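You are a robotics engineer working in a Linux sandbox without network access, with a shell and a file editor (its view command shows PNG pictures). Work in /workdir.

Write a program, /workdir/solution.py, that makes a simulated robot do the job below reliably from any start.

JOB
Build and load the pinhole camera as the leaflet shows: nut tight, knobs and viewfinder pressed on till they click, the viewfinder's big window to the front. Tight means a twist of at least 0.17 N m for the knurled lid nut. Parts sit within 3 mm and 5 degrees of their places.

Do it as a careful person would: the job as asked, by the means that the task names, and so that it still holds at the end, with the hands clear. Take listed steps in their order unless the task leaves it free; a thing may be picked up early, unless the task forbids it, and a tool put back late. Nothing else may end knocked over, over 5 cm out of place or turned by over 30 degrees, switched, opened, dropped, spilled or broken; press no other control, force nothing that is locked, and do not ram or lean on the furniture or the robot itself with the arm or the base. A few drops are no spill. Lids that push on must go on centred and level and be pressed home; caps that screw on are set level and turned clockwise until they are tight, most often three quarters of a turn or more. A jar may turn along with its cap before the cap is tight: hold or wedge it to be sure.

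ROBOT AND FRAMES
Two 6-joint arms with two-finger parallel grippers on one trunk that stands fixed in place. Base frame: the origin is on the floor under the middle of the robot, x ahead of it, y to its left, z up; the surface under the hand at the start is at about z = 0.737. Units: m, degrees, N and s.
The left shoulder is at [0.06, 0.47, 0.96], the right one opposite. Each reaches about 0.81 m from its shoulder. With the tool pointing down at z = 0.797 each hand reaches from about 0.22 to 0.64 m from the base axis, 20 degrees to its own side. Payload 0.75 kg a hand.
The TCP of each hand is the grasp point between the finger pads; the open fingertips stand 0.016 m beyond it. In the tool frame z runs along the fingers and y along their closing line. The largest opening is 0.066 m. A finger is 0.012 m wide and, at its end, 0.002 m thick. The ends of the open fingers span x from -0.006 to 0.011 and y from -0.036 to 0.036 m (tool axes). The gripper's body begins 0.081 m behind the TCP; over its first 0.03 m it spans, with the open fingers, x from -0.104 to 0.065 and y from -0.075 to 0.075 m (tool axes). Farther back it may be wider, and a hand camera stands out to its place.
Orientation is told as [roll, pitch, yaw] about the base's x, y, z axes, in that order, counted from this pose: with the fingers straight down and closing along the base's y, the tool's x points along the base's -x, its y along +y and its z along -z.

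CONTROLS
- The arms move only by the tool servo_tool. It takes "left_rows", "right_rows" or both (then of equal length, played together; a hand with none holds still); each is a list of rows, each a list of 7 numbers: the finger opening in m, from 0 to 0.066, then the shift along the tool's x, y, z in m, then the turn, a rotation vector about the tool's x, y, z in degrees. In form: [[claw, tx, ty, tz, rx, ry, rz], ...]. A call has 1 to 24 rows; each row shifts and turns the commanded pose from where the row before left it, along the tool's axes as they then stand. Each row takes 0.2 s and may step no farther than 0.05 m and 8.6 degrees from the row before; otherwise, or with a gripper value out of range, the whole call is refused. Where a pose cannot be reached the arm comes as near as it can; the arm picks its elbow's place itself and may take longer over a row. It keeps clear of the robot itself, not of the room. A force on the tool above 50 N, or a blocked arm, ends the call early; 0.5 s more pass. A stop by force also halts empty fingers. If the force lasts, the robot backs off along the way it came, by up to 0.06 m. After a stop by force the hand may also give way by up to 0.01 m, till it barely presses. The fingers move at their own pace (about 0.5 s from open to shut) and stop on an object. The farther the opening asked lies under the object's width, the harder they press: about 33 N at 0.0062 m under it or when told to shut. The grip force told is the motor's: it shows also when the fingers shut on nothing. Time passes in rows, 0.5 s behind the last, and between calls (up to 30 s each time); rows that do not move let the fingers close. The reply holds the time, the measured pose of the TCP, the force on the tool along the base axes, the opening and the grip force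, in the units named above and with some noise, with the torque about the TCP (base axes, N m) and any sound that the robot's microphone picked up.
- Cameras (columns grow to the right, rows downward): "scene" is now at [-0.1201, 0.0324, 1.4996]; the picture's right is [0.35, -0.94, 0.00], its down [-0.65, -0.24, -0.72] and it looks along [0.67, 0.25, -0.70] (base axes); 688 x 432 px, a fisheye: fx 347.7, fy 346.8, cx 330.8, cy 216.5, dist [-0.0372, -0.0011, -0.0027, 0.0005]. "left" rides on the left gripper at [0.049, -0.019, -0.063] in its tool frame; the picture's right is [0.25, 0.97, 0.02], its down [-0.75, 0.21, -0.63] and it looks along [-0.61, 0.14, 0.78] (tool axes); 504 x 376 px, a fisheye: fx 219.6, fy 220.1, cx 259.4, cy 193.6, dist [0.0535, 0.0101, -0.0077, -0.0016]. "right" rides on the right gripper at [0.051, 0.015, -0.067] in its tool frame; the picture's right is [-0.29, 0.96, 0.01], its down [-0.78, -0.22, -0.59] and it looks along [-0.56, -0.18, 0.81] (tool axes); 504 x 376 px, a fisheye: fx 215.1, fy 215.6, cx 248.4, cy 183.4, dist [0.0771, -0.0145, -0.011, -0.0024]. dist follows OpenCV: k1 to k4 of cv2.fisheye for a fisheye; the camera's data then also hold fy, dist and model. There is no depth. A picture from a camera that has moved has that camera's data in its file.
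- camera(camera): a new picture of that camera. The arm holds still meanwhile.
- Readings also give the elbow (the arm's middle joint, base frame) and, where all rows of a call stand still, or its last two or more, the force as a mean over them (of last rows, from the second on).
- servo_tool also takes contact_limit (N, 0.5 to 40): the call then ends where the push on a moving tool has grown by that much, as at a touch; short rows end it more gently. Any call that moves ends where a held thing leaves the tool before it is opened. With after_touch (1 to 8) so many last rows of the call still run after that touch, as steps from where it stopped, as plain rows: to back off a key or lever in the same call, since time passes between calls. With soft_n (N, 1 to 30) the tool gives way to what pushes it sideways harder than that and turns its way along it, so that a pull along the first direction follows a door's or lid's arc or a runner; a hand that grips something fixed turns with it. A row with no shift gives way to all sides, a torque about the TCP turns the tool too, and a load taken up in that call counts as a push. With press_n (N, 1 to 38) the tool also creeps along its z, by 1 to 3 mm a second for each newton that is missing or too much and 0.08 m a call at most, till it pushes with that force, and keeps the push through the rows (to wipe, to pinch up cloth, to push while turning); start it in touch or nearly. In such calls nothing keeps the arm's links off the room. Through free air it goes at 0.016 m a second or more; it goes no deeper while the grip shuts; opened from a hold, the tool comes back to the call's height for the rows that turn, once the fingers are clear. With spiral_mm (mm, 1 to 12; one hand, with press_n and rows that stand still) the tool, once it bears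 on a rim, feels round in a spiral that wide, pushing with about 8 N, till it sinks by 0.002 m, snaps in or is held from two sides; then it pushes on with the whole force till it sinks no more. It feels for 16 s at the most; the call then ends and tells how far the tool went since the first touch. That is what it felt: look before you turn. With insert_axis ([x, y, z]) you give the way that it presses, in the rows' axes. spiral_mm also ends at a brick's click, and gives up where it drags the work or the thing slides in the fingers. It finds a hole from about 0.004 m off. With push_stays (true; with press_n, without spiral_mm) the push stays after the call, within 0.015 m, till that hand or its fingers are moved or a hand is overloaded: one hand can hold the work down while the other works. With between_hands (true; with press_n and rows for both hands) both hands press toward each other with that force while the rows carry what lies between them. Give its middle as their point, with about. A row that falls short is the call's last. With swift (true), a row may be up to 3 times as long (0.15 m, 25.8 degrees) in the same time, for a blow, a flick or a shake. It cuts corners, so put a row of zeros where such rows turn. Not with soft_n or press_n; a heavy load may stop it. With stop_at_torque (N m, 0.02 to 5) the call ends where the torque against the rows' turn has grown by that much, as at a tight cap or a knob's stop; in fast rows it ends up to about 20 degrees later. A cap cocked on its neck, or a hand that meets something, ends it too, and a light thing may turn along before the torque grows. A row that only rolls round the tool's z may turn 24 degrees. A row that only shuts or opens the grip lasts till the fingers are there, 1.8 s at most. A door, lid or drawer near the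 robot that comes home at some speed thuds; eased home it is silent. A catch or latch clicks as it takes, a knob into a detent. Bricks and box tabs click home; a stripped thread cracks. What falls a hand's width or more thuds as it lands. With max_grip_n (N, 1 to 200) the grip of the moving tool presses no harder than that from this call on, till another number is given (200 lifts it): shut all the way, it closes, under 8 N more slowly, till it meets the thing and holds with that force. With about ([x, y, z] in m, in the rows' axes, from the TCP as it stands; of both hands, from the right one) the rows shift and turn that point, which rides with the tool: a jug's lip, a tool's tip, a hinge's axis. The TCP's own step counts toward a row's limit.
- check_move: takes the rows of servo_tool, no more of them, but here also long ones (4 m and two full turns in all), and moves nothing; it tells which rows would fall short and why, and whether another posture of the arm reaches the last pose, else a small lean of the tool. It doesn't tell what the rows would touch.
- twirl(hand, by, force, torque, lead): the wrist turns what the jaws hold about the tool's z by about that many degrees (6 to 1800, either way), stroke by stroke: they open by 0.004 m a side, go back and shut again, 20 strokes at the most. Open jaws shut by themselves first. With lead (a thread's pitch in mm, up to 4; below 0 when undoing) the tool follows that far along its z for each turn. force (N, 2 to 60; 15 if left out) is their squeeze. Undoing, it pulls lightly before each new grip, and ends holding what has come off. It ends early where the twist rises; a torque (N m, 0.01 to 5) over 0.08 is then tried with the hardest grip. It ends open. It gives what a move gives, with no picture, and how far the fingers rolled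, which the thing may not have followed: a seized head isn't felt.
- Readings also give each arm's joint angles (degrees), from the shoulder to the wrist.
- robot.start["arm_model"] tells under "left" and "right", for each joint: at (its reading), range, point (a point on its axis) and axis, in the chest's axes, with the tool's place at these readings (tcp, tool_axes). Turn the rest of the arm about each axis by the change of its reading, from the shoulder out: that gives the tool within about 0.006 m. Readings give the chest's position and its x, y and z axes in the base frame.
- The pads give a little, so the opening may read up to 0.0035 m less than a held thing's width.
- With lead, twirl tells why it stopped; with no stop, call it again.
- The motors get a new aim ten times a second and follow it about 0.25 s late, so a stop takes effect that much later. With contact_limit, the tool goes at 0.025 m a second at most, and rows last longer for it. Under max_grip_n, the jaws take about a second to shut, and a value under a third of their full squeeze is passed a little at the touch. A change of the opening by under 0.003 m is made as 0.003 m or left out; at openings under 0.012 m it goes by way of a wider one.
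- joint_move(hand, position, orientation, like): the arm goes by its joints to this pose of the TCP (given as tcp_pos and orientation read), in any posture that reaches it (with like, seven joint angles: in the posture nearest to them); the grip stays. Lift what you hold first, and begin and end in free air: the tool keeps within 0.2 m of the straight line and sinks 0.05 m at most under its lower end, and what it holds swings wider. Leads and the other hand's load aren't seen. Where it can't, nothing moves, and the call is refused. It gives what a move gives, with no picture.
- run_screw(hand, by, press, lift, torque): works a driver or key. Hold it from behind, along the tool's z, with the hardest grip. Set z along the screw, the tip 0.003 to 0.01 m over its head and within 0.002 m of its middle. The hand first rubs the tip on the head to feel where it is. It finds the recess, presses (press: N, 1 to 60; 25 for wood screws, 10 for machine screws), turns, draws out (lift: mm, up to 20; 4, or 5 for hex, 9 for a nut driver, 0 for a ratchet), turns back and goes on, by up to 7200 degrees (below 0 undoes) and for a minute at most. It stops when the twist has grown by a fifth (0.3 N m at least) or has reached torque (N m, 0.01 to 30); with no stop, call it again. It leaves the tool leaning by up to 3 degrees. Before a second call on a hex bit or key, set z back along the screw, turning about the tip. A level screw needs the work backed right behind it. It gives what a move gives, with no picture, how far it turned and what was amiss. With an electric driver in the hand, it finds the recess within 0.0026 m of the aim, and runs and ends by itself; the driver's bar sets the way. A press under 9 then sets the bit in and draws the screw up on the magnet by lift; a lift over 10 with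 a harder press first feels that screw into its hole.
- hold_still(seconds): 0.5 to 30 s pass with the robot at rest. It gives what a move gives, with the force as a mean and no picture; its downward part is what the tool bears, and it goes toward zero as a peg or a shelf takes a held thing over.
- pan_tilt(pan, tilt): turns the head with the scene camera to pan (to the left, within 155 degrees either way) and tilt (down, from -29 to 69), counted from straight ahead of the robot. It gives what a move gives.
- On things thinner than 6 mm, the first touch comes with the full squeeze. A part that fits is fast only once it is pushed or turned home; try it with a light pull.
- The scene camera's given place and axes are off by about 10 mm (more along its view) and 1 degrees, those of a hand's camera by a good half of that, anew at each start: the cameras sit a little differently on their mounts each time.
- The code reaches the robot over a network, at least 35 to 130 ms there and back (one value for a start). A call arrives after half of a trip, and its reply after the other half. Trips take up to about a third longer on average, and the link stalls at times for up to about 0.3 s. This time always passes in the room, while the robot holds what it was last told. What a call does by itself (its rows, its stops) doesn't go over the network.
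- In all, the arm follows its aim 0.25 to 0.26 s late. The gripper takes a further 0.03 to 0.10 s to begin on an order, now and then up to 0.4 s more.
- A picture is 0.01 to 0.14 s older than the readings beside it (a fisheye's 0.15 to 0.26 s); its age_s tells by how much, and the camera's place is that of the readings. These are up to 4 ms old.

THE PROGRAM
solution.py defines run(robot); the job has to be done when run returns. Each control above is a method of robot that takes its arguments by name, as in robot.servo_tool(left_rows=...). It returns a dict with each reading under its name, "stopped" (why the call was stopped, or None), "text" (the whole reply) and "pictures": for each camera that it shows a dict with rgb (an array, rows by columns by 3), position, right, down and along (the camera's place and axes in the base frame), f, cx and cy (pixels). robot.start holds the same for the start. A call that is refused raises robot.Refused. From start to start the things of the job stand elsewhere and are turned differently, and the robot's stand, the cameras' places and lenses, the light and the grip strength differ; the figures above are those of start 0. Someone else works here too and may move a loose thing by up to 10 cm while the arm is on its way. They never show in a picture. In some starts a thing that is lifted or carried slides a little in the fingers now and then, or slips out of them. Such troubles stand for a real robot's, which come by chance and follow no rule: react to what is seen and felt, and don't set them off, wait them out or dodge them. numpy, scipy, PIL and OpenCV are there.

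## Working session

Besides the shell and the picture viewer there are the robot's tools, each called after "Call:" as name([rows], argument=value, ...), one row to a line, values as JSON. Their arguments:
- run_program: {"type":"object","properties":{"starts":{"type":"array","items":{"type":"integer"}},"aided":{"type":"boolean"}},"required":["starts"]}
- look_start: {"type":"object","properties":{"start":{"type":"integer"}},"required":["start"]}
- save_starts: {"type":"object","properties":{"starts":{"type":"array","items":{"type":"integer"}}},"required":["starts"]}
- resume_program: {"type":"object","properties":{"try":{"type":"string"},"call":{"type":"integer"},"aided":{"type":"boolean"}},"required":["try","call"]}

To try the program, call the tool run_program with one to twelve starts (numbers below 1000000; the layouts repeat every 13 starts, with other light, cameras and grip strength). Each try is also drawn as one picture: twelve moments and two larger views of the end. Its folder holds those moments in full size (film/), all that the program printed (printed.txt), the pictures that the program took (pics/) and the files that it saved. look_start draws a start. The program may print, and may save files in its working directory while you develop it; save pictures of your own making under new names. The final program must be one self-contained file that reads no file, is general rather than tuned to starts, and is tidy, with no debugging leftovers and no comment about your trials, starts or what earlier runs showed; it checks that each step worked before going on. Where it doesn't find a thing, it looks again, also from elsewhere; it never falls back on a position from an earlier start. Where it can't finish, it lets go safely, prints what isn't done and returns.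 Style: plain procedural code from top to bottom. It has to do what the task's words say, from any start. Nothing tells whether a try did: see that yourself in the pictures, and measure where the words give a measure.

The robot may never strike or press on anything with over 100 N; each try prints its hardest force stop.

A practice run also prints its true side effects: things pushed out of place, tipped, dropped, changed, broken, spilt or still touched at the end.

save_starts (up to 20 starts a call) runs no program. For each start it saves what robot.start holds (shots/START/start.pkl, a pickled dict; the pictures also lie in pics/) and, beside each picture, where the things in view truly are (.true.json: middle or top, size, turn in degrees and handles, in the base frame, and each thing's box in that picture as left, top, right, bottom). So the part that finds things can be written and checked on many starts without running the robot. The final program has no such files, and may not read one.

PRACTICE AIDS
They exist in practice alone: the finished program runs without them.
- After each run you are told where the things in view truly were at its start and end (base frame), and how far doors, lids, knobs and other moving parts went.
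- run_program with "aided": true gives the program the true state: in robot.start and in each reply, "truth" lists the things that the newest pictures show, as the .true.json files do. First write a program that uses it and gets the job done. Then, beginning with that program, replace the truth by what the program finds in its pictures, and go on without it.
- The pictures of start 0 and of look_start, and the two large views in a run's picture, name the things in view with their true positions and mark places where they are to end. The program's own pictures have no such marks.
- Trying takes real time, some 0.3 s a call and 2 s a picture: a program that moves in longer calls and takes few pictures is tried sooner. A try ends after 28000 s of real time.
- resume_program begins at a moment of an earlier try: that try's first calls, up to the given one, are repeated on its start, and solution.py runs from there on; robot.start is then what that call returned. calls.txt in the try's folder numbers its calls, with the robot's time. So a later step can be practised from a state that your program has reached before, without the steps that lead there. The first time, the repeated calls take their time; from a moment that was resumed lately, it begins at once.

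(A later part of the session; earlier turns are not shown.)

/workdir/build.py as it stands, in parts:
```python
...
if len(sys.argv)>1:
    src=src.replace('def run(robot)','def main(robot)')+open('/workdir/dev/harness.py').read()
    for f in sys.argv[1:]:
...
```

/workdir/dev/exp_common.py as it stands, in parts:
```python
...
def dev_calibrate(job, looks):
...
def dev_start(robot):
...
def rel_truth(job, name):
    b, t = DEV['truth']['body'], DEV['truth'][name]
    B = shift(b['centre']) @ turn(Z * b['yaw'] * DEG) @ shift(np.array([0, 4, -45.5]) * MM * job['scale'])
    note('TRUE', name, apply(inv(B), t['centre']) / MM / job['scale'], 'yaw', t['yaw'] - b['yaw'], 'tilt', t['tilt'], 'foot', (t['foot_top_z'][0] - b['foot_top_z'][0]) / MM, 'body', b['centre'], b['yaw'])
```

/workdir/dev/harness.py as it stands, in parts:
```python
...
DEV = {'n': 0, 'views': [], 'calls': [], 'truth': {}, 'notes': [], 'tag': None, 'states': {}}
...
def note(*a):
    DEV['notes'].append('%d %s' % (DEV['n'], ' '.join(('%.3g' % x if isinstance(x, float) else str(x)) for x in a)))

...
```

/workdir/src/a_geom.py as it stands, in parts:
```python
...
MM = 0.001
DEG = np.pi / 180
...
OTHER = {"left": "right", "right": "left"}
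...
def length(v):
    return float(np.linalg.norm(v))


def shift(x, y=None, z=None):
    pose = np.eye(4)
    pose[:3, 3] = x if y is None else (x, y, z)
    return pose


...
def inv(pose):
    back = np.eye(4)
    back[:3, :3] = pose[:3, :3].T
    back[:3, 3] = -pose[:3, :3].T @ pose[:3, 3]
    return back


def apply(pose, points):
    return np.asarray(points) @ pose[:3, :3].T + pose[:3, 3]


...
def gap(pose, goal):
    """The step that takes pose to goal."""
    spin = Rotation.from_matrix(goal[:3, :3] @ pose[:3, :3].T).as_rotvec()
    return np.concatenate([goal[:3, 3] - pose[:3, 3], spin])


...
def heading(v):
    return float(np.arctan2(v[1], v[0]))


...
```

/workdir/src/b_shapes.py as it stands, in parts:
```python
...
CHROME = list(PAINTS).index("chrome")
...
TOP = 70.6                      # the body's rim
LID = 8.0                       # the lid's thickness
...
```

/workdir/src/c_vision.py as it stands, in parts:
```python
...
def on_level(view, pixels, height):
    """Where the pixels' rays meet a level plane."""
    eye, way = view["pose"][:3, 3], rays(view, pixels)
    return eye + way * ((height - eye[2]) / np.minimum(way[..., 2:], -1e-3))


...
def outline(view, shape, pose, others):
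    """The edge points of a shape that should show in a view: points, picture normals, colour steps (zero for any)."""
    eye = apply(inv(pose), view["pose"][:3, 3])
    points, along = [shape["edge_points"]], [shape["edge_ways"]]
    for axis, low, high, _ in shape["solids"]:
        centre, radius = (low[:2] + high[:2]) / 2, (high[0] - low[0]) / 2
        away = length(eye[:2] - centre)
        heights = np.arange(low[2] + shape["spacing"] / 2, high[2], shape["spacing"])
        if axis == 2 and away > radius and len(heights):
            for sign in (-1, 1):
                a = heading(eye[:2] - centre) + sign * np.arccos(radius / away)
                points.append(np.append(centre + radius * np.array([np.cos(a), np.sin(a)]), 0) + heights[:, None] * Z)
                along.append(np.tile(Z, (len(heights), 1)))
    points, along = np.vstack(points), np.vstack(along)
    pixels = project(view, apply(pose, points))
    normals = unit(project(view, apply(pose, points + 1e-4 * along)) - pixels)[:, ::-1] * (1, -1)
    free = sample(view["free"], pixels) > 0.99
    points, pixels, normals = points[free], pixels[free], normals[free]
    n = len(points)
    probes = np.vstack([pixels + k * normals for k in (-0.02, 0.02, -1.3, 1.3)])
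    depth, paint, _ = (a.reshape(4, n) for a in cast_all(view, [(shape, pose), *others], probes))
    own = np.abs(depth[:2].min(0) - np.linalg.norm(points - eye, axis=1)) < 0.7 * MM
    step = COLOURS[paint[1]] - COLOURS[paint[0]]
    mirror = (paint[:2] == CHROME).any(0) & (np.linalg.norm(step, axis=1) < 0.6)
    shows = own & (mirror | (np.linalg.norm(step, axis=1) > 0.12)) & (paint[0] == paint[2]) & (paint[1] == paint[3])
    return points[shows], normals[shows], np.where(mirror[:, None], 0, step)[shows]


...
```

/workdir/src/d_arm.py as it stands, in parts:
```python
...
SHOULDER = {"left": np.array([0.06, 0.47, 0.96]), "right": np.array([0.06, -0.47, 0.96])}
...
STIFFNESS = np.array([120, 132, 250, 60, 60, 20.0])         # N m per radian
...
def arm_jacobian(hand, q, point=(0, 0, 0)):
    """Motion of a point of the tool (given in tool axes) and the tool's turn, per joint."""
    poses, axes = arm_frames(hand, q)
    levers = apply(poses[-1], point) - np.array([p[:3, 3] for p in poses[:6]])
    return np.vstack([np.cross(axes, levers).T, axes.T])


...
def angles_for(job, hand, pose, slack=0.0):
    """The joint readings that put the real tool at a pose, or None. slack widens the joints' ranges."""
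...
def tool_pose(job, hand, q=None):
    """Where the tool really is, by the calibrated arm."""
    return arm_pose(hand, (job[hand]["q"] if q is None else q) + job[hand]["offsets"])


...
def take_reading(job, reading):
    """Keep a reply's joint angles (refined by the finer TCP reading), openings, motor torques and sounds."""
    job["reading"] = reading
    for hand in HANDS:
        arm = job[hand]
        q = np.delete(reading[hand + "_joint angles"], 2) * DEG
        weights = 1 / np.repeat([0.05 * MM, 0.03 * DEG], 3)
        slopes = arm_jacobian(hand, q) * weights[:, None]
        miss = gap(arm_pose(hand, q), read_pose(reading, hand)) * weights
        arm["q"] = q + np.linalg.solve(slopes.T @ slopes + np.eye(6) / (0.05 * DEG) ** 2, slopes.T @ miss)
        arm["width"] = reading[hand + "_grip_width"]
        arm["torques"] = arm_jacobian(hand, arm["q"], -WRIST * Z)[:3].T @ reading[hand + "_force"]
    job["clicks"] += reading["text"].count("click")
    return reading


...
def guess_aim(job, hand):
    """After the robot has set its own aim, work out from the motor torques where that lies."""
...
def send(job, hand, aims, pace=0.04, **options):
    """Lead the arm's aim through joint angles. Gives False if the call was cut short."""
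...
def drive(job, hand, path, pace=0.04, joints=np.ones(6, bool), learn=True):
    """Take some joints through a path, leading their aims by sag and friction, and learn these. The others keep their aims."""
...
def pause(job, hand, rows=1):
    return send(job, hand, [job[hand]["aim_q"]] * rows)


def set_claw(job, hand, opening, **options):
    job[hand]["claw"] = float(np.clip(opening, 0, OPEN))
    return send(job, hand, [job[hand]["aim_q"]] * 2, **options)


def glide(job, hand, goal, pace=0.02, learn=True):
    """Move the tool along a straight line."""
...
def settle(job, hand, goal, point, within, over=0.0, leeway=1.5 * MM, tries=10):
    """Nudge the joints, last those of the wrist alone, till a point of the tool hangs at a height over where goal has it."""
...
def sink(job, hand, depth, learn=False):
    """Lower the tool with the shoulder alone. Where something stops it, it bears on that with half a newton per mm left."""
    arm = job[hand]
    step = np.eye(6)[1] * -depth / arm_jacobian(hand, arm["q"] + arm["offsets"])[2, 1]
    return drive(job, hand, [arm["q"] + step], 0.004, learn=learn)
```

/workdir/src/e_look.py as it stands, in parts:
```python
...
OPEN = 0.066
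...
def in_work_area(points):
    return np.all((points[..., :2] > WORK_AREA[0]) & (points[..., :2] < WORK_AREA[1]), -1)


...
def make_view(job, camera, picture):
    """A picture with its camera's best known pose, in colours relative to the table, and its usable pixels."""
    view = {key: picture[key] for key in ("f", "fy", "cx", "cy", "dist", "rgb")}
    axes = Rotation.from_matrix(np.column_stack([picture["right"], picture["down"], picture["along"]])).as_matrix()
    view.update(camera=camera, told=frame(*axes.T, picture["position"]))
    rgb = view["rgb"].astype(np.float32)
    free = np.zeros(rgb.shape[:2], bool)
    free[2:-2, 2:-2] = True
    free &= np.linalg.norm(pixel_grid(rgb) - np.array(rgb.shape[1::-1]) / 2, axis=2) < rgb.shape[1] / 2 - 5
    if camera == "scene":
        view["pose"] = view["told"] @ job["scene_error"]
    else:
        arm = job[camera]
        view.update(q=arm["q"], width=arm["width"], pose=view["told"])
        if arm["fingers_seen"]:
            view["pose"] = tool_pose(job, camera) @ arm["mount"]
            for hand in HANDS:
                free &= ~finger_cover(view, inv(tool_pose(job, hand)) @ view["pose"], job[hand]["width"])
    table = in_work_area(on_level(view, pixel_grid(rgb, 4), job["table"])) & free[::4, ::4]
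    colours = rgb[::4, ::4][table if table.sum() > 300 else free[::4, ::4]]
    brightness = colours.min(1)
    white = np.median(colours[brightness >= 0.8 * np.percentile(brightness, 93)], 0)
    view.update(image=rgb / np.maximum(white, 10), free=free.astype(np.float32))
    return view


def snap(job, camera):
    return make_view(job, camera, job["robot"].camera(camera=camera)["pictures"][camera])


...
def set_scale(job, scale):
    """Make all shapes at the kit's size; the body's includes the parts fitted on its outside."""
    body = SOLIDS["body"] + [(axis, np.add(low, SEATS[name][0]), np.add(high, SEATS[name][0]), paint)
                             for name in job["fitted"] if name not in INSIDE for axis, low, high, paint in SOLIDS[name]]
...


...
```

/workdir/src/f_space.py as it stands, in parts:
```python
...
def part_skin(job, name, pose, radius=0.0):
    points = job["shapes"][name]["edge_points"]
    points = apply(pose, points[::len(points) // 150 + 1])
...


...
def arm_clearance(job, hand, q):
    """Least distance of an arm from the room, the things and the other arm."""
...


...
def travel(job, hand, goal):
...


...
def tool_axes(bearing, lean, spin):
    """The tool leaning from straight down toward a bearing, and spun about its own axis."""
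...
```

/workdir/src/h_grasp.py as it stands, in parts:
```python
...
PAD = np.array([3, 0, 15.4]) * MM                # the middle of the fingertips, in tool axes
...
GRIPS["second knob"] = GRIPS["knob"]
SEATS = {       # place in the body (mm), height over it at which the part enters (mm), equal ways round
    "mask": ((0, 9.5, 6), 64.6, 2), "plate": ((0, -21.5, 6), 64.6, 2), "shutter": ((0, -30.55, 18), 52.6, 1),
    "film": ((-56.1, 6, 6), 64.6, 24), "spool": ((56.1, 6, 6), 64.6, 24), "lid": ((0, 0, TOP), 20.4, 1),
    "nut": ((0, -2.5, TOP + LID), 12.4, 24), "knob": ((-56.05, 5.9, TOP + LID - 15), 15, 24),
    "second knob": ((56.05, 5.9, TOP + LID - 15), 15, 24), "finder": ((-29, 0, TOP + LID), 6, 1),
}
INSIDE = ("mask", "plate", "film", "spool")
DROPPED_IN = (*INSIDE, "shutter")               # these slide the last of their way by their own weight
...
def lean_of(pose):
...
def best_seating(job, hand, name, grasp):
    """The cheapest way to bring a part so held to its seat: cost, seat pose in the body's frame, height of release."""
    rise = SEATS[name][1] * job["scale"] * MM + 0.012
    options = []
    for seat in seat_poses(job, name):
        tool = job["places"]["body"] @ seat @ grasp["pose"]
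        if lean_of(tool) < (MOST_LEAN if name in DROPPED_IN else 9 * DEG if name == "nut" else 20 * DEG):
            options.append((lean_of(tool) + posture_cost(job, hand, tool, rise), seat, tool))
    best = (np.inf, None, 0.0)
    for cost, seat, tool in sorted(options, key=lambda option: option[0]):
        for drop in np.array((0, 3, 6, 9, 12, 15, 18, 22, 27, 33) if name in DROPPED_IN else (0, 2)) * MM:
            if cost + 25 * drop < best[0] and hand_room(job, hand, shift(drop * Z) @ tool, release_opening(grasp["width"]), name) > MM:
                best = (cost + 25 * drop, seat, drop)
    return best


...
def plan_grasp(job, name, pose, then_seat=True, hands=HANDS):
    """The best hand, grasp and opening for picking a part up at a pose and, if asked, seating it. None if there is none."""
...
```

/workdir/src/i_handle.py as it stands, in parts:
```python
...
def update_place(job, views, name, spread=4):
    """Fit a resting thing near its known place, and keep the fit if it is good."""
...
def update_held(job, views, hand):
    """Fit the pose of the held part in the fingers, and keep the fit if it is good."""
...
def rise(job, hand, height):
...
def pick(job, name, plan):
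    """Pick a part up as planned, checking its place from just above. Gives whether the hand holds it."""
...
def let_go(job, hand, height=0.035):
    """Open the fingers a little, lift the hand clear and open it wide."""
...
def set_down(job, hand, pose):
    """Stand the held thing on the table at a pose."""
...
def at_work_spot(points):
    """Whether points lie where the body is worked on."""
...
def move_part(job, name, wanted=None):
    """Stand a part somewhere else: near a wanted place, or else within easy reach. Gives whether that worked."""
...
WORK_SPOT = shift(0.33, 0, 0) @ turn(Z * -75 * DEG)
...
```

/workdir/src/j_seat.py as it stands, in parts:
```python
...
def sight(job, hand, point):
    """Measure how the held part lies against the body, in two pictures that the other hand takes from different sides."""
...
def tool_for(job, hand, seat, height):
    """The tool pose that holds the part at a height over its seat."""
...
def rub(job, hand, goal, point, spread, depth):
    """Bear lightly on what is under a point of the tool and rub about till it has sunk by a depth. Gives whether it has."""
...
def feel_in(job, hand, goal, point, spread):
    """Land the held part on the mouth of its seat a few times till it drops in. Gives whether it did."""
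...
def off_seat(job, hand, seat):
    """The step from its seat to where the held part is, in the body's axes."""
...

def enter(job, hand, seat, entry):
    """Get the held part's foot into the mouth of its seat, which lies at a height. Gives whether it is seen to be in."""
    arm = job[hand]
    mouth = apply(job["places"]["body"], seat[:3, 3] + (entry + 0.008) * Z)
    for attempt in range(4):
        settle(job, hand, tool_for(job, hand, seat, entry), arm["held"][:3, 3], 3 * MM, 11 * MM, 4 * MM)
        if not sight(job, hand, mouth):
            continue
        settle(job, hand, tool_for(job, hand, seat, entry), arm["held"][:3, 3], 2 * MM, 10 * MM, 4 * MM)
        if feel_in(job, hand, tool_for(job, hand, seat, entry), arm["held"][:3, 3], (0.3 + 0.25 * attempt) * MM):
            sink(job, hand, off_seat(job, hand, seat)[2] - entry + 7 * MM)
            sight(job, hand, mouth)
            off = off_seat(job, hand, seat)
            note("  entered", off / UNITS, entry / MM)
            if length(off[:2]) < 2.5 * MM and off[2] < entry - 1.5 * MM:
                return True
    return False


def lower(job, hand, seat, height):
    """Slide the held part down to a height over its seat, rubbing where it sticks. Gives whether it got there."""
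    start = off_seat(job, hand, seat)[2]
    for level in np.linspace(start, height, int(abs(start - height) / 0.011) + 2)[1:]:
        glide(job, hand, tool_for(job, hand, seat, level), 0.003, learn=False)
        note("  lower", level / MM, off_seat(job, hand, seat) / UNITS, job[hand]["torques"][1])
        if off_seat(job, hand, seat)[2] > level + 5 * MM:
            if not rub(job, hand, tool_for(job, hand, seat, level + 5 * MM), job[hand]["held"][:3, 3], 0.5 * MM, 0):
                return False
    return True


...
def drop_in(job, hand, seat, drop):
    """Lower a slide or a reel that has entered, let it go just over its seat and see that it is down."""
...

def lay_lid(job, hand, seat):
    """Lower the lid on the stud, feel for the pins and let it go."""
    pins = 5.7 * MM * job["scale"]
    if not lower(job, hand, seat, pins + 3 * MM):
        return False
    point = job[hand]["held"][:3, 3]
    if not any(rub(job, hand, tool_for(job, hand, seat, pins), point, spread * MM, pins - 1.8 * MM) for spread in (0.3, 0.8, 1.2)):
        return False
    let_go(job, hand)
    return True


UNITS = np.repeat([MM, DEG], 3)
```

View /tmp/a.png

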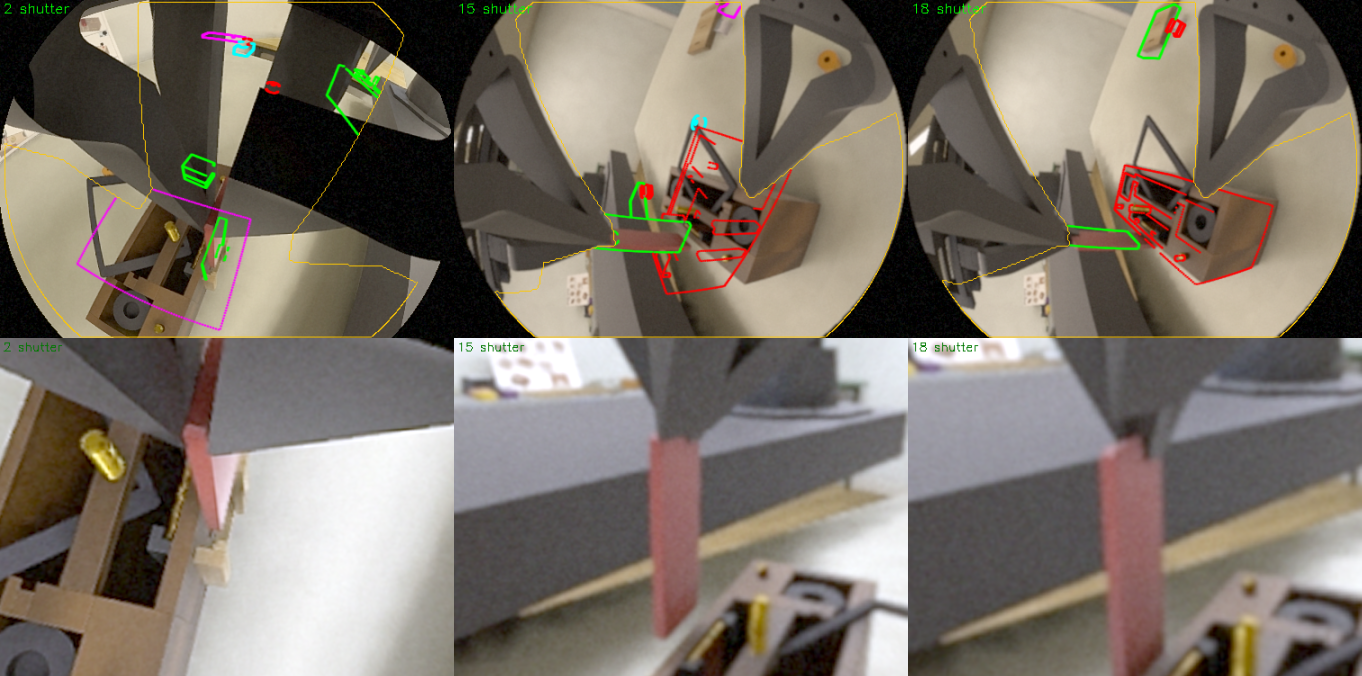

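```bash
cd /workdir && ls runs/018_start1/pics | head -6; python3 - <<'E'
s=open('src/c_vision.py').read()
s=s.replace('''    mirror = (paint[:2] == CHROME).any(0) & (np.linalg.norm(step, axis=1) < 0.6)
    shows = own & (mirror | (np.linalg.norm(step, axis=1) > 0.12)) & (paint[0] == paint[2]) & (paint[1] == paint[3])
    return points[shows], normals[shows], np.where(mirror[:, None], 0, step)[shows]''','''    unknown = (paint[:2] == CHROME).any(0) & (np.linalg.norm(step, axis=1) < 0.6)
    unknown |= ((paint[:2] == 0).sum(0) == 1) & ~in_work_area(on_level(view, pixels, view["table"]))
    shows = own & (unknown | (np.linalg.norm(step, axis=1) > 0.12)) & (paint[0] == paint[2]) & (paint[1] == paint[3])
    return points[shows], normals[shows], np.where(unknown[:, None], 0, step)[shows]''')
open('src/c_vision.py','w').write(s)
s=open('src/e_look.py').read()
s=s.replace('view.update(camera=camera, told=','view.update(camera=camera, table=job["table"], told=')
open('src/e_look.py','w').write(s)

s=open('src/h_grasp.py').read()
a=s.index('SEATS = {'); b=s.index('INSIDE =')
s=s[:a]+'''SEATS = {       # in the leaflet's order: place on the body (mm), heights over it at which the part enters (mm), equal ways round
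    "mask": ((0, 9.5, 6.2), [64.4], 2), "plate": ((0, -21.5, 6.2), [64.4], 2), "shutter": ((0, -30.55, 18), [52.6, 42.8], 1),
    "film": ((-56.1, 6, 6.2), [64.4], 24), "spool": ((56.1, 6, 6.2), [64.4], 24), "lid": ((0, 0, TOP), [20, 5.7], 1),
    "nut": ((0, -2.5, TOP + LID), [12], 24), "knob": ((-56.05, 5.9, TOP + LID - 15), [15], 24),
    "second knob": ((56.05, 5.9, TOP + LID - 15), [15], 24), "finder": ((-29, 0, TOP + LID), [6], 1),
}
'''+s[b:]
s=s.replace('rise = SEATS[name][1] * job','rise = SEATS[name][1][0] * job')
open('src/h_grasp.py','w').write(s)

s=open('src/j_seat.py').read()
a=s.index('def enter('); b=s.index('def lower(')
s=s[:a]+'''def enter(job, hand, seat):
    """Carry the held part to its seat and get its foot in. Gives whether it is seen to be in."""
    arm, name = job[hand], job[hand]["holds"]
    entries = np.array(SEATS[name][1]) * job["scale"] * MM
    mouth = apply(job["places"]["body"], seat[:3, 3] + (entries[0] + 0.008) * Z)
    if not travel(job, hand, angles_for(job, hand, tool_for(job, hand, seat, entries[0] + 0.014), 5 * DEG)):
        return False
    for attempt in range(4):
        settle(job, hand, tool_for(job, hand, seat, entries[0]), arm["held"][:3, 3], 3 * MM, 11 * MM, 4 * MM)
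        if not sight(job, hand, mouth):
            continue
        settle(job, hand, tool_for(job, hand, seat, entries[0]), arm["held"][:3, 3], 2 * MM, 10 * MM, 4 * MM)
        if all(feel_in(job, hand, tool_for(job, hand, seat, entry), arm["held"][:3, 3], (0.3 + 0.25 * attempt) * MM) for entry in entries):
            sink(job, hand, off_seat(job, hand, seat)[2] - entries[-1] + 7 * MM)
            sight(job, hand, mouth)
            off = off_seat(job, hand, seat)
            note("  entered", off / UNITS, entries / MM)
            if length(off[:2]) < 2 * MM and off[2] < entries[-1] - 1.5 * MM:
                return True
        rise(job, hand, entries[0] + 0.01 - off_seat(job, hand, seat)[2])
    return False


'''+s[b:]
a=s.index('def lay_lid('); b=s.index('UNITS =')
s=s[:a]+'''def lay_lid(job, hand, seat):
    """Let the lid down over the stud and the pins, and leave it there."""
    if not rub(job, hand, tool_for(job, hand, seat, 1.5 * MM), job[hand]["held"][:3, 3], 0.5 * MM, 0):
        return False
    let_go(job, hand)
    return True


'''+s[b:]
open('src/j_seat.py','w').write(s)

s=open('src/d_arm.py').read()
s=s.replace('''.T @ reading[hand + "_force"]''','''.T @ reading.get(hand + "_mean force", reading[hand + "_force"])''')
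open('src/d_arm.py','w').write(s)
s=open('dev/harness.py').read()
s=s.replace('''            return r
        return call''','''            odd = {k: v for k, v in r.items() if k not in s.start and 'mean force' not in k and 'joints allow' not in k and k != 'truth'}
            if odd: note('  REPLY', name, str(odd)[:400])
            return r
        return call''')
open('dev/harness.py','w').write(s)
E
cat > src/k_fasten.py <<'E'
# ---------------------------------------------------------------- the nut and the parts that click on

def reach_to(job, hand, goal, within=1.5 * MM):
    """Move the fingertips straight to a pose at any lean, and correct the miss a few times."""
    glide(job, hand, goal, 0.006)
    for _ in range(5):
        miss = gap(tool_pose(job, hand) @ shift(PAD), goal @ shift(PAD))
        if length(miss[:3]) < within:
            break
        slopes = arm_jacobian(hand, job[hand]["q"] + job[hand]["offsets"], PAD) * np.repeat([1, 0.05], 3)[:, None]
        step = np.linalg.solve(slopes.T @ slopes + np.diag([9e-3, 2e-2, 3e-3, 1e-4, 1e-4, 1e-5]), slopes.T @ (miss * np.repeat([1, 0.05], 3)))
        drive(job, hand, [job[hand]["q"] + step], joints=np.abs(step) * np.linalg.norm(slopes, axis=0) > 0.4 * within)


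def steady_body(job, hand):
    """Take hold of the body's nearer end, from the side. Gives whether the hand has it."""
    body, size = job["places"]["body"], job["scale"] * MM
    end = np.sign(apply(inv(body), SHOULDER[hand])[0])
    for lean, spin in [(lean, spin) for lean in (65, 72, 58, 50) for spin in (0, 180)]:
        grasp = shift(np.array([62 * end, 0, 48]) * size) @ tool_axes(heading(-end * X), lean * DEG, spin * DEG) @ shift(-PAD)
        outside = angles_for(job, hand, body @ grasp @ shift(-0.04 * Z))
        if angles_for(job, hand, body @ grasp) is None or outside is None or arm_clearance(job, hand, outside) < 5 * MM:
            continue
        if travel(job, hand, outside):
            update_place(job, [snap(job, hand)], "body")
            reach_to(job, hand, job["places"]["body"] @ grasp @ shift(-0.022 * Z))
            reach_to(job, hand, job["places"]["body"] @ grasp, 2.5 * MM)
            set_claw(job, hand, 0)
            pause(job, hand, 2)
            note("  steady", lean, spin, job[hand]["width"] / MM)
            return abs(job[hand]["width"] - 55 * size) < 4 * MM
    return False


def leave_body(job, hand):
    set_claw(job, hand, OPEN)
    glide(job, hand, tool_pose(job, hand) @ shift(-0.045 * Z), 0.006)


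def twirl(job, hand, **options):
    reply = take_reading(job, job["robot"].twirl(hand=hand, **options))
    guess_aim(job, hand)
    job[hand].update(claw=job[hand]["width"], holds=None)
    return reply


def press(job, hand, force):
    down = tool_pose(job, hand)[:3, :3].T @ -Z
    rows = [[job[hand]["claw"], 0, 0, 0, 0, 0, 0]] * 15
    reply = take_reading(job, job["robot"].servo_tool(**{hand + "_rows": rows}, press_n=force, insert_axis=down.tolist()))
    guess_aim(job, hand)
    return reply


def push(job, hand, force, start):
    """Push straight down with the fingertips, by leading each joint's aim beyond the aims at the start."""
    arm = job[hand]
    slopes = arm_jacobian(hand, arm["q"] + arm["offsets"], PAD)
    return send(job, hand, [start - slopes[2] * force / STIFFNESS] * 3, 0.006)
E
cat > dev/exp_m1.py <<'E'
def state(job, hand, seat, tag):
    a = job[hand]; r = job['reading']
    note('  ', tag, off_seat(job, hand, seat) / UNITS, 'lead', (a['aim_q'] - a['q']) / DEG, 'F', r.get(hand + '_mean force', r[hand + '_force']), 'Tz', r[hand + '_ft_torque'][2], 'w', a['width'] / MM, 'q6', a['q'][5] / DEG)

def insert(job, hand):
    arm = job[hand]; name = arm['holds']; o = OTHER[hand]
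    cost, seat, drop = best_seating(job, hand, name, {'pose': inv(arm['held']), 'width': arm['held_width']})
    note('seat', name, cost, drop)
    if name == 'nut':
        entry = .012 * job['scale']
        travel(job, hand, angles_for(job, hand, tool_for(job, hand, seat, entry + .014), 5 * DEG))
        settle(job, hand, tool_for(job, hand, seat, entry), arm["held"][:3, 3], 3 * MM, 11 * MM, 4 * MM)
        sight(job, hand, apply(job["places"]["body"], seat[:3, 3] + (entry + 0.008) * Z))
        goal = tool_for(job, hand, seat, entry); point = arm["held"][:3, 3]
        settle(job, hand, goal, point, 0.5 * MM, 6 * MM, 3 * MM, 12)
        rub(job, hand, goal, point, .3 * MM, 2.2 * MM); state(job, hand, seat, 'landed')
        for k in range(3):
            z = off_seat(job, hand, seat)[2]; sink(job, hand, 4 * MM); state(job, hand, seat, 'sunk')
            if off_seat(job, hand, seat)[2] > z - MM: break
        snap(job, o); rel_truth(job, name)
        note('steady', steady_body(job, o))
        for k in range(4):
            r = twirl(job, hand, by=360, force=15, torque=.25, lead=1.0); state(job, hand, seat, 'twirl'); snap(job, hand); rel_truth(job, name)
            if r['stopped']: break
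        let_go(job, hand); leave_body(job, o); ok = True
    elif not enter(job, hand, seat) and name in (*DROPPED_IN, 'lid'): return False
    elif name in DROPPED_IN: ok = drop_in(job, hand, seat, drop)
    elif name == 'lid': ok = lay_lid(job, hand, seat)
    else:
        for k in range(4):
            z = off_seat(job, hand, seat)[2]; sink(job, hand, 4 * MM); state(job, hand, seat, 'sunk')
            if off_seat(job, hand, seat)[2] > z - MM: break
        start = arm['aim_q']; c = job['clicks']
        for f in range(4, 40, 4):
            push(job, hand, f, start); state(job, hand, seat, 'push %d' % f)
            if job['clicks'] > c: break
        push(job, hand, 0, start); snap(job, o); let_go(job, hand); ok = True
    job['fitted'].append(name); set_scale(job, job['scale'])
    update_place(job, [snap(job, hand)], 'body'); rel_truth(job, name); note('done', name, ok)
    return ok

def main(robot):
    job = dev_start(robot)
    for n in list(job['places']):
        if n in SEATS and at_work_spot(part_skin(job, n, job['places'][n])): note('room', n, move_part(job, n))
    plan = plan_grasp(job, 'body', job['places']['body'], False); DEV['tag'] = 'body'
    note('plan', plan['hand'], plan['cost'], pick(job, 'body', plan))
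    h = plan['hand']; v = snap(job, h); update_held(job, [v], h)
    note('set', set_down(job, h, shift(job['table'] * Z) @ WORK_SPOT))
    job['stand'] += 1
    dev_calibrate(job, ((0, 70, .19), (100, 70, .16), (-100, 70, .16), (-10, 30, .2), (70, 30, .17)))
    for name in SEATS:
        DEV['tag'] = name
        plan = plan_grasp(job, name, job['places'][name])
        if plan is None: move_part(job, name); plan = plan_grasp(job, name, job['places'][name])
        if plan is None: note('no plan', name); continue
        note('plan', name, plan['hand'], plan['cost'], lean_of(job['places'][name] @ plan['pose']) / DEG)
        if not pick(job, name, plan): note('no pick'); continue
        if not insert(job, plan['hand']): break
E
python3 build.py dev/exp_common.py dev/exp_m1.py
```

```text
366_left.json
366_left.png
380_right.json
380_right.png
384_right.json
384_right.png
1599 lines
```

Call:
run_program(starts=[1,5], aided=true)

```text
start 1: the program ran to its end; ended at 1658 s after 839 calls; force stops 6, the hardest at 50 N; side effects: none; picture: runs/019_start1/film.png
truly, at the start (base frame, m): pinhole camera body middle [0.374, 0.069, 0.785], turned -111.0 degrees; film roll middle [0.61, 0.034, 0.771], turned -104.0 degrees; empty spool middle [0.424, -0.004, 0.771], turned 93.0 degrees; frame mask middle [0.632, 0.28, 0.776], turned 83.0 degrees; pinhole plate middle [0.586, 0.286, 0.776], turned -97.0 degrees; shutter slide middle [0.542, 0.292, 0.778], turned -98.0 degrees; camera lid middle [0.652, -0.403, 0.747], turned -11.0 degrees; winding knob middle [0.577, -0.236, 0.758], turned 46.0 degrees; winding knob middle [0.569, -0.28, 0.758], turned 76.0 degrees; viewfinder middle [0.578, 0.203, 0.75], turned -105.0 degrees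; slide holder middle [0.588, 0.286, 0.748], turned -97.0 degrees; knob holder middle [0.573, -0.258, 0.749], turned -100.0 degrees
truly, at the end (base frame, m): pinhole camera body middle [0.325, 0.005, 0.785], turned -75.0 degrees; film roll middle [0.319, 0.06, 0.777], turned -10.0 degrees; empty spool middle [0.351, -0.047, 0.777], turned 85.0 degrees; frame mask middle [0.339, 0.008, 0.778], turned 105.0 degrees; pinhole plate middle [0.308, 0.0, 0.778], turned -75.0 degrees; shutter slide middle [0.297, -0.003, 0.794], turned -75.0 degrees; camera lid middle [0.408, 0.046, 0.754], turned -81.0 degrees; knurled lid nut middle [0.57, 0.031, 0.746], turned 26.0 degrees; winding knob middle [0.394, 0.101, 0.756], turned 155.0 degrees; winding knob middle [0.411, -0.01, 0.756], turned 97.0 degrees; viewfinder middle [0.309, 0.029, 0.822], turned -78.0 degrees; slide holder middle [0.584, 0.274, 0.748], turned -101.0 degrees; knob holder middle [0.575, -0.258, 0.749], turned -101.0 degrees

start 5: the program ran to its end; ended at 1258 s after 592 calls; force stops 2, the hardest at 50 N; side effects: none; picture: runs/019_start5/film.png
truly, at the start (base frame, m): pinhole camera body middle [0.56, 0.027, 0.785], turned -1.0 degrees; film roll middle [0.657, 0.125, 0.771], turned 71.0 degrees; empty spool middle [0.416, 0.112, 0.771], turned -15.0 degrees; frame mask middle [0.572, 0.314, 0.776], turned -120.0 degrees; pinhole plate middle [0.536, 0.335, 0.776], turned -120.0 degrees; shutter slide middle [0.5, 0.356, 0.778], turned 60.0 degrees; camera lid middle [0.6, -0.241, 0.748], turned -105.0 degrees; knurled lid nut middle [0.548, -0.058, 0.747], turned 126.0 degrees; winding knob middle [0.468, -0.189, 0.758], turned 21.0 degrees; winding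 knob middle [0.485, -0.228, 0.758], turned -78.0 degrees; viewfinder middle [0.542, 0.122, 0.751], turned 15.0 degrees; knob holder middle [0.476, -0.209, 0.75], turned -67.0 degrees; slide holder middle [0.535, 0.336, 0.749], turned -120.0 degrees
truly, at the end (base frame, m): pinhole camera body middle [0.342, 0.041, 0.785], turned -79.0 degrees; shutter slide middle [0.314, 0.036, 0.793], turned -79.0 degrees; camera lid middle [0.346, 0.041, 0.817], turned -79.0 degrees; knurled lid nut middle [0.343, 0.041, 0.827], turned -7.0 degrees; winding knob middle [0.341, 0.095, 0.818], turned -35.0 degrees; winding knob middle [0.489, -0.227, 0.758], turned -75.0 degrees; viewfinder middle [0.263, -0.168, 0.751], turned -56.0 degrees; knob holder middle [0.479, -0.209, 0.75], turned -64.0 degrees
```

```bash
cd /workdir && ./n 019_1 | grep -v -E ' (rub|hover|lower) ' | cut -c1-260 | head -120; echo;  ./n 019_5 | grep -v -E '^[0-9]+   ' | cut -c1-200
```

```text
4   REPLY camera {'taken': ''}
6   REPLY camera {'taken': ''}
8   REPLY camera {'taken': ''}
11   REPLY camera {'taken': ''}
13   REPLY camera {'taken': ''}
16   REPLY camera {'taken': ''}
18   REPLY camera {'taken': ''}
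21   REPLY camera {'taken': ''}
23   REPLY camera {'taken': ''}
25   REPLY camera {'taken': ''}
27   REPLY camera {'taken': ''}
29   REPLY camera {'taken': ''}
31   REPLY camera {'taken': ''}
31 calibrated 1 0.74 1.01
35   REPLY camera {'taken': ''}
35   place body 0.83 754 [-0.5 0.1 0.1] [-0.2 0.3 -0.1]
42   closed body 5 6.01 [-0.2 -0.4 -0.9]
43 plan left 0.01 True
44   REPLY camera {'taken': ''}
44   held body 0.716 409 [-0.2 -0.3 0] [0.3 -0.1 0.1]
50 set True
52   REPLY camera {'taken': ''}
54   REPLY camera {'taken': ''}
56   REPLY camera {'taken': ''}
59   REPLY camera {'taken': ''}
62   REPLY camera {'taken': ''}
65   REPLY camera {'taken': ''}
67   REPLY camera {'taken': ''}
70   REPLY camera {'taken': ''}
72   REPLY camera {'taken': ''}
74   REPLY camera {'taken': ''}
74 calibrated 0.998 0.741 1.16
74 plan mask left 1.92 5
77   REPLY camera {'taken': ''}
77   place mask 0.91 258 [1.2 0.3 -6] [0.2 0.8 -0.8]
84   closed mask 1.9 2.99 [0.4 -0.8 0.8]
85 seat mask 0.696 0.027
90   REPLY camera {'taken': ''}
93   REPLY camera {'taken': ''}
93   sight 2 0.679 [-0.8 0.5 -1.3 -0.2 -0.4 -0.6] body [1.5 -0.6 0.3]
118   REPLY camera {'taken': ''}
121   REPLY camera {'taken': ''}
121   sight 2 0.712 [-5.1 -0.4 -0.3 0.3 -4.2 0.7] body [-0.3 1 0]
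121   entered [5.6 0.7 62.9 -0.6 -3.1 -0.8] [64.3]
126   REPLY camera {'taken': ''}
129   REPLY camera {'taken': ''}
129   sight 2 0.782 [0.2 0.9 -1 -0.8 -0.6 -0.8] body [0.7 -0.3 0.6]
168   REPLY camera {'taken': ''}
171   REPLY camera {'taken': ''}
171   sight 2 0.725 [-7.1 -1 -0.6 1 -6.5 1.1] body [-0.2 0.7 -0.5]
171   entered [4.2 -2.1 62.3 -0.7 -5.2 0.2] [64.3]
178   REPLY camera {'taken': ''}
181   REPLY camera {'taken': ''}
181   sight 2 0.805 [2.3 0.6 -0.3 -0.8 2 -1.1] body [0.4 0.1 0.8]
193   REPLY camera {'taken': ''}
196   REPLY camera {'taken': ''}
196   sight 2 0.757 [-0.7 0.2 1.1 0.1 0 0.9] body [-0.5 -0.1 -0.7]
196   entered [-0.6 -0.3 53.6 -0.2 0.3 -0.1] [64.3]
203   REPLY camera {'taken': ''}
203   place body 0.935 527 [-0.7 1.2 -0.2] [0.1 0.1 0.3]
211   REPLY camera {'taken': ''}
211   place body 0.919 507 [0.1 -0.3 0.1] [-0.1 0 0]
211 TRUE mask [0 10.6 38.5] yaw 180 tilt 0 foot 7 body [0.3 0 0.8] -74
211 done mask True
211 plan plate left 0.617 0
215   REPLY camera {'taken': ''}
215   place plate 0.703 118 [1.3 0.5 1] [-4.9 1.8 12.3]
231   closed plate 0.8 1.6 [2.3 -0.9 3.2]
232 seat plate 0.398 0.015
237   REPLY camera {'taken': ''}
240   REPLY camera {'taken': ''}
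240   sight 2 0.827 [-2.1 0.4 5.7 -0.9 4.4 1.5] body [0.2 -1 0.3]
254   REPLY camera {'taken': ''}
257   REPLY camera {'taken': ''}
257   sight 2 0.76 [0.7 0.5 -0.5 0.6 0.2 0.6] body [0.4 0.1 -0.5]
257   entered [0.4 -0.4 58.3 -0.8 0.9 -0.5] [64.3]
265   REPLY camera {'taken': ''}
265   place body 0.881 576 [-1.1 0 -0.1] [-0.1 0.5 0.7]
273   REPLY camera {'taken': ''}
273   place body 0.855 589 [-0.1 0.3 -0.1] [0 0.1 0]
273 TRUE plate [-0.2 -21.8 38.5] yaw 0 tilt 0 foot 7 body [0.3 0 0.8] -73
273 done plate True
273 plan shutter left 0.07 0
277   REPLY camera {'taken': ''}
277   place shutter 0.649 162 [-4.3 -10.6 -1.8] [-0.8 2.1 -2.3]
285   closed shutter 2.9 3.99 [-1.3 0.2 -0.4]
286 seat shutter 0.0265 0
291   REPLY camera {'taken': ''}
294   REPLY camera {'taken': ''}
294   sight 2 0.825 [1.1 -0.9 1.2 0 2.4 0.6] body [0.4 -0.9 0.2]
329   REPLY camera {'taken': ''}
332   REPLY camera {'taken': ''}
332   sight 2 0.661 [-0.5 2 2.1 -0.6 -1.2 -0.9] body [0.1 1.1 -1.1]
332   entered [-0.2 0.3 32.7 0.4 -0.8 1.7] [52.5 42.7]
339   REPLY camera {'taken': ''}
339   place body 0.809 663 [-2.9 2.8 -0.2] [-0.2 0.4 -1]
347   REPLY camera {'taken': ''}
347   place body 0.787 669 [0.1 0.1 -0.1] [0.1 0 0]
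347 TRUE shutter [-0.8 -33.9 54.5] yaw 0 tilt 0 foot 21 body [0.3 0 0.8] -75
347 done shutter True
347 plan film left 2.53 37.5
351   REPLY camera {'taken': ''}
351   place film 0.975 212 [0.3 -0.2 -4.4] [-0.1 0.1 0]
357   closed film 22.7 24.9 [-1.5 0.7 -0.6]
358 seat film 1.23 0.018
363   REPLY camera {'taken': ''}
366   REPLY camera {'taken': ''}
369   REPLY camera {'taken': ''}
369   sight 2 0.801 [0.1 0 -1.1 0.6 0.1 -0.1] body [0.4 -1.2 0.6]
378   REPLY camera {'taken': ''}
380   REPLY camera {'taken': ''}
383   REPLY camera {'taken': ''}
383   sight 2 0.852 [-0.3 0.8 -0.7 -3.2 0.9 0.4] body [0.1 0 -0.7]
383   entered [-2.6 -2 59.8 -2.7 2.4 2.1] [64.3]
387   REPLY camera {'taken': ''}
390   REPLY camera {'taken': ''}
393   REPLY camera {'taken': ''}
393   sight 2 0.826 [0 -1 0.9 3 -0.7 -0.3] body [0.5 0 0.8]
398   REPLY camera {'taken': ''}
400   REPLY camera {'taken': ''}

35 calibrated 0.966 0.743 0.86
49 plan left 0.801 True
57 set True
83 calibrated 0.963 0.743 1.31
83 plan mask left 0.726 0
92 seat mask 0.685 0.027
136 TRUE mask [-0.5 10.1 38.2] yaw 180 tilt 0 foot 6 body [0.3 0 0.8] -75
136 done mask True
136 plan plate left 0.602 0
148 seat plate 0.561 0.022
181 TRUE plate [0 -21.1 38.2] yaw 180 tilt 0 foot 6 body [0.3 0 0.8] -76
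181 done plate True
181 plan shutter left 0.0533 0
192 seat shutter 0.0127 0
233 TRUE shutter [0 -34 53.8] yaw 0 tilt 0 foot 19 body [0.3 0 0.8] -76
233 done shutter True
233 plan film left 2.29 30
245 seat film 1.02 0.015
284 TRUE film [-56.5 5.8 37.2] yaw 248 tilt 0 foot 6 body [0.3 0 0.8] -75
284 done film True
284 plan spool left 0.631 7.5
297 seat spool 0.438 0.012
330 TRUE spool [55.3 5.9 37.2] yaw 36 tilt 0 foot 6 body [0.3 0 0.8] -75
330 done spool True
330 plan lid right 0.636 0
344 seat lid 0.0755 0
383 TRUE lid [1.1 0 78.7] yaw -1 tilt 0 foot 70 body [0.3 0 0.8] -75
383 done lid True
383 move nut right 0.773 [390 -200 743.5]
408 plan nut right 0.0149 0
424 seat nut 0.00567 0
440 TRUE nut [0.5 -2 89.1] yaw 110 tilt 1 foot 80 body [0.3 0 0.8] -75
449 steady True
451 TRUE nut [0.3 -3 89.1] yaw 72 tilt 0 foot 80 body [0.3 0 0.8] -75
457 TRUE nut [0.3 -3 89.1] yaw 72 tilt 0 foot 80 body [0.3 0 0.8] -75
457 done nut True
457 plan knob right 0.408 7.5
471 seat knob 0.144 0
511 TRUE knob [-55.2 5.7 79.8] yaw 44 tilt 0 foot 64 body [0.3 0 0.8] -79
511 done knob True
511 plan second knob right 0.0983 0
534 no pick
534 plan finder left 0.861 7.5
545 seat finder 0.15 0
592 TRUE finder [197.3 -125.9 10.2] yaw 23 tilt 180 foot 0 body [0.3 0 0.8] -79
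592 done finder True
592 cpu 42.3
```

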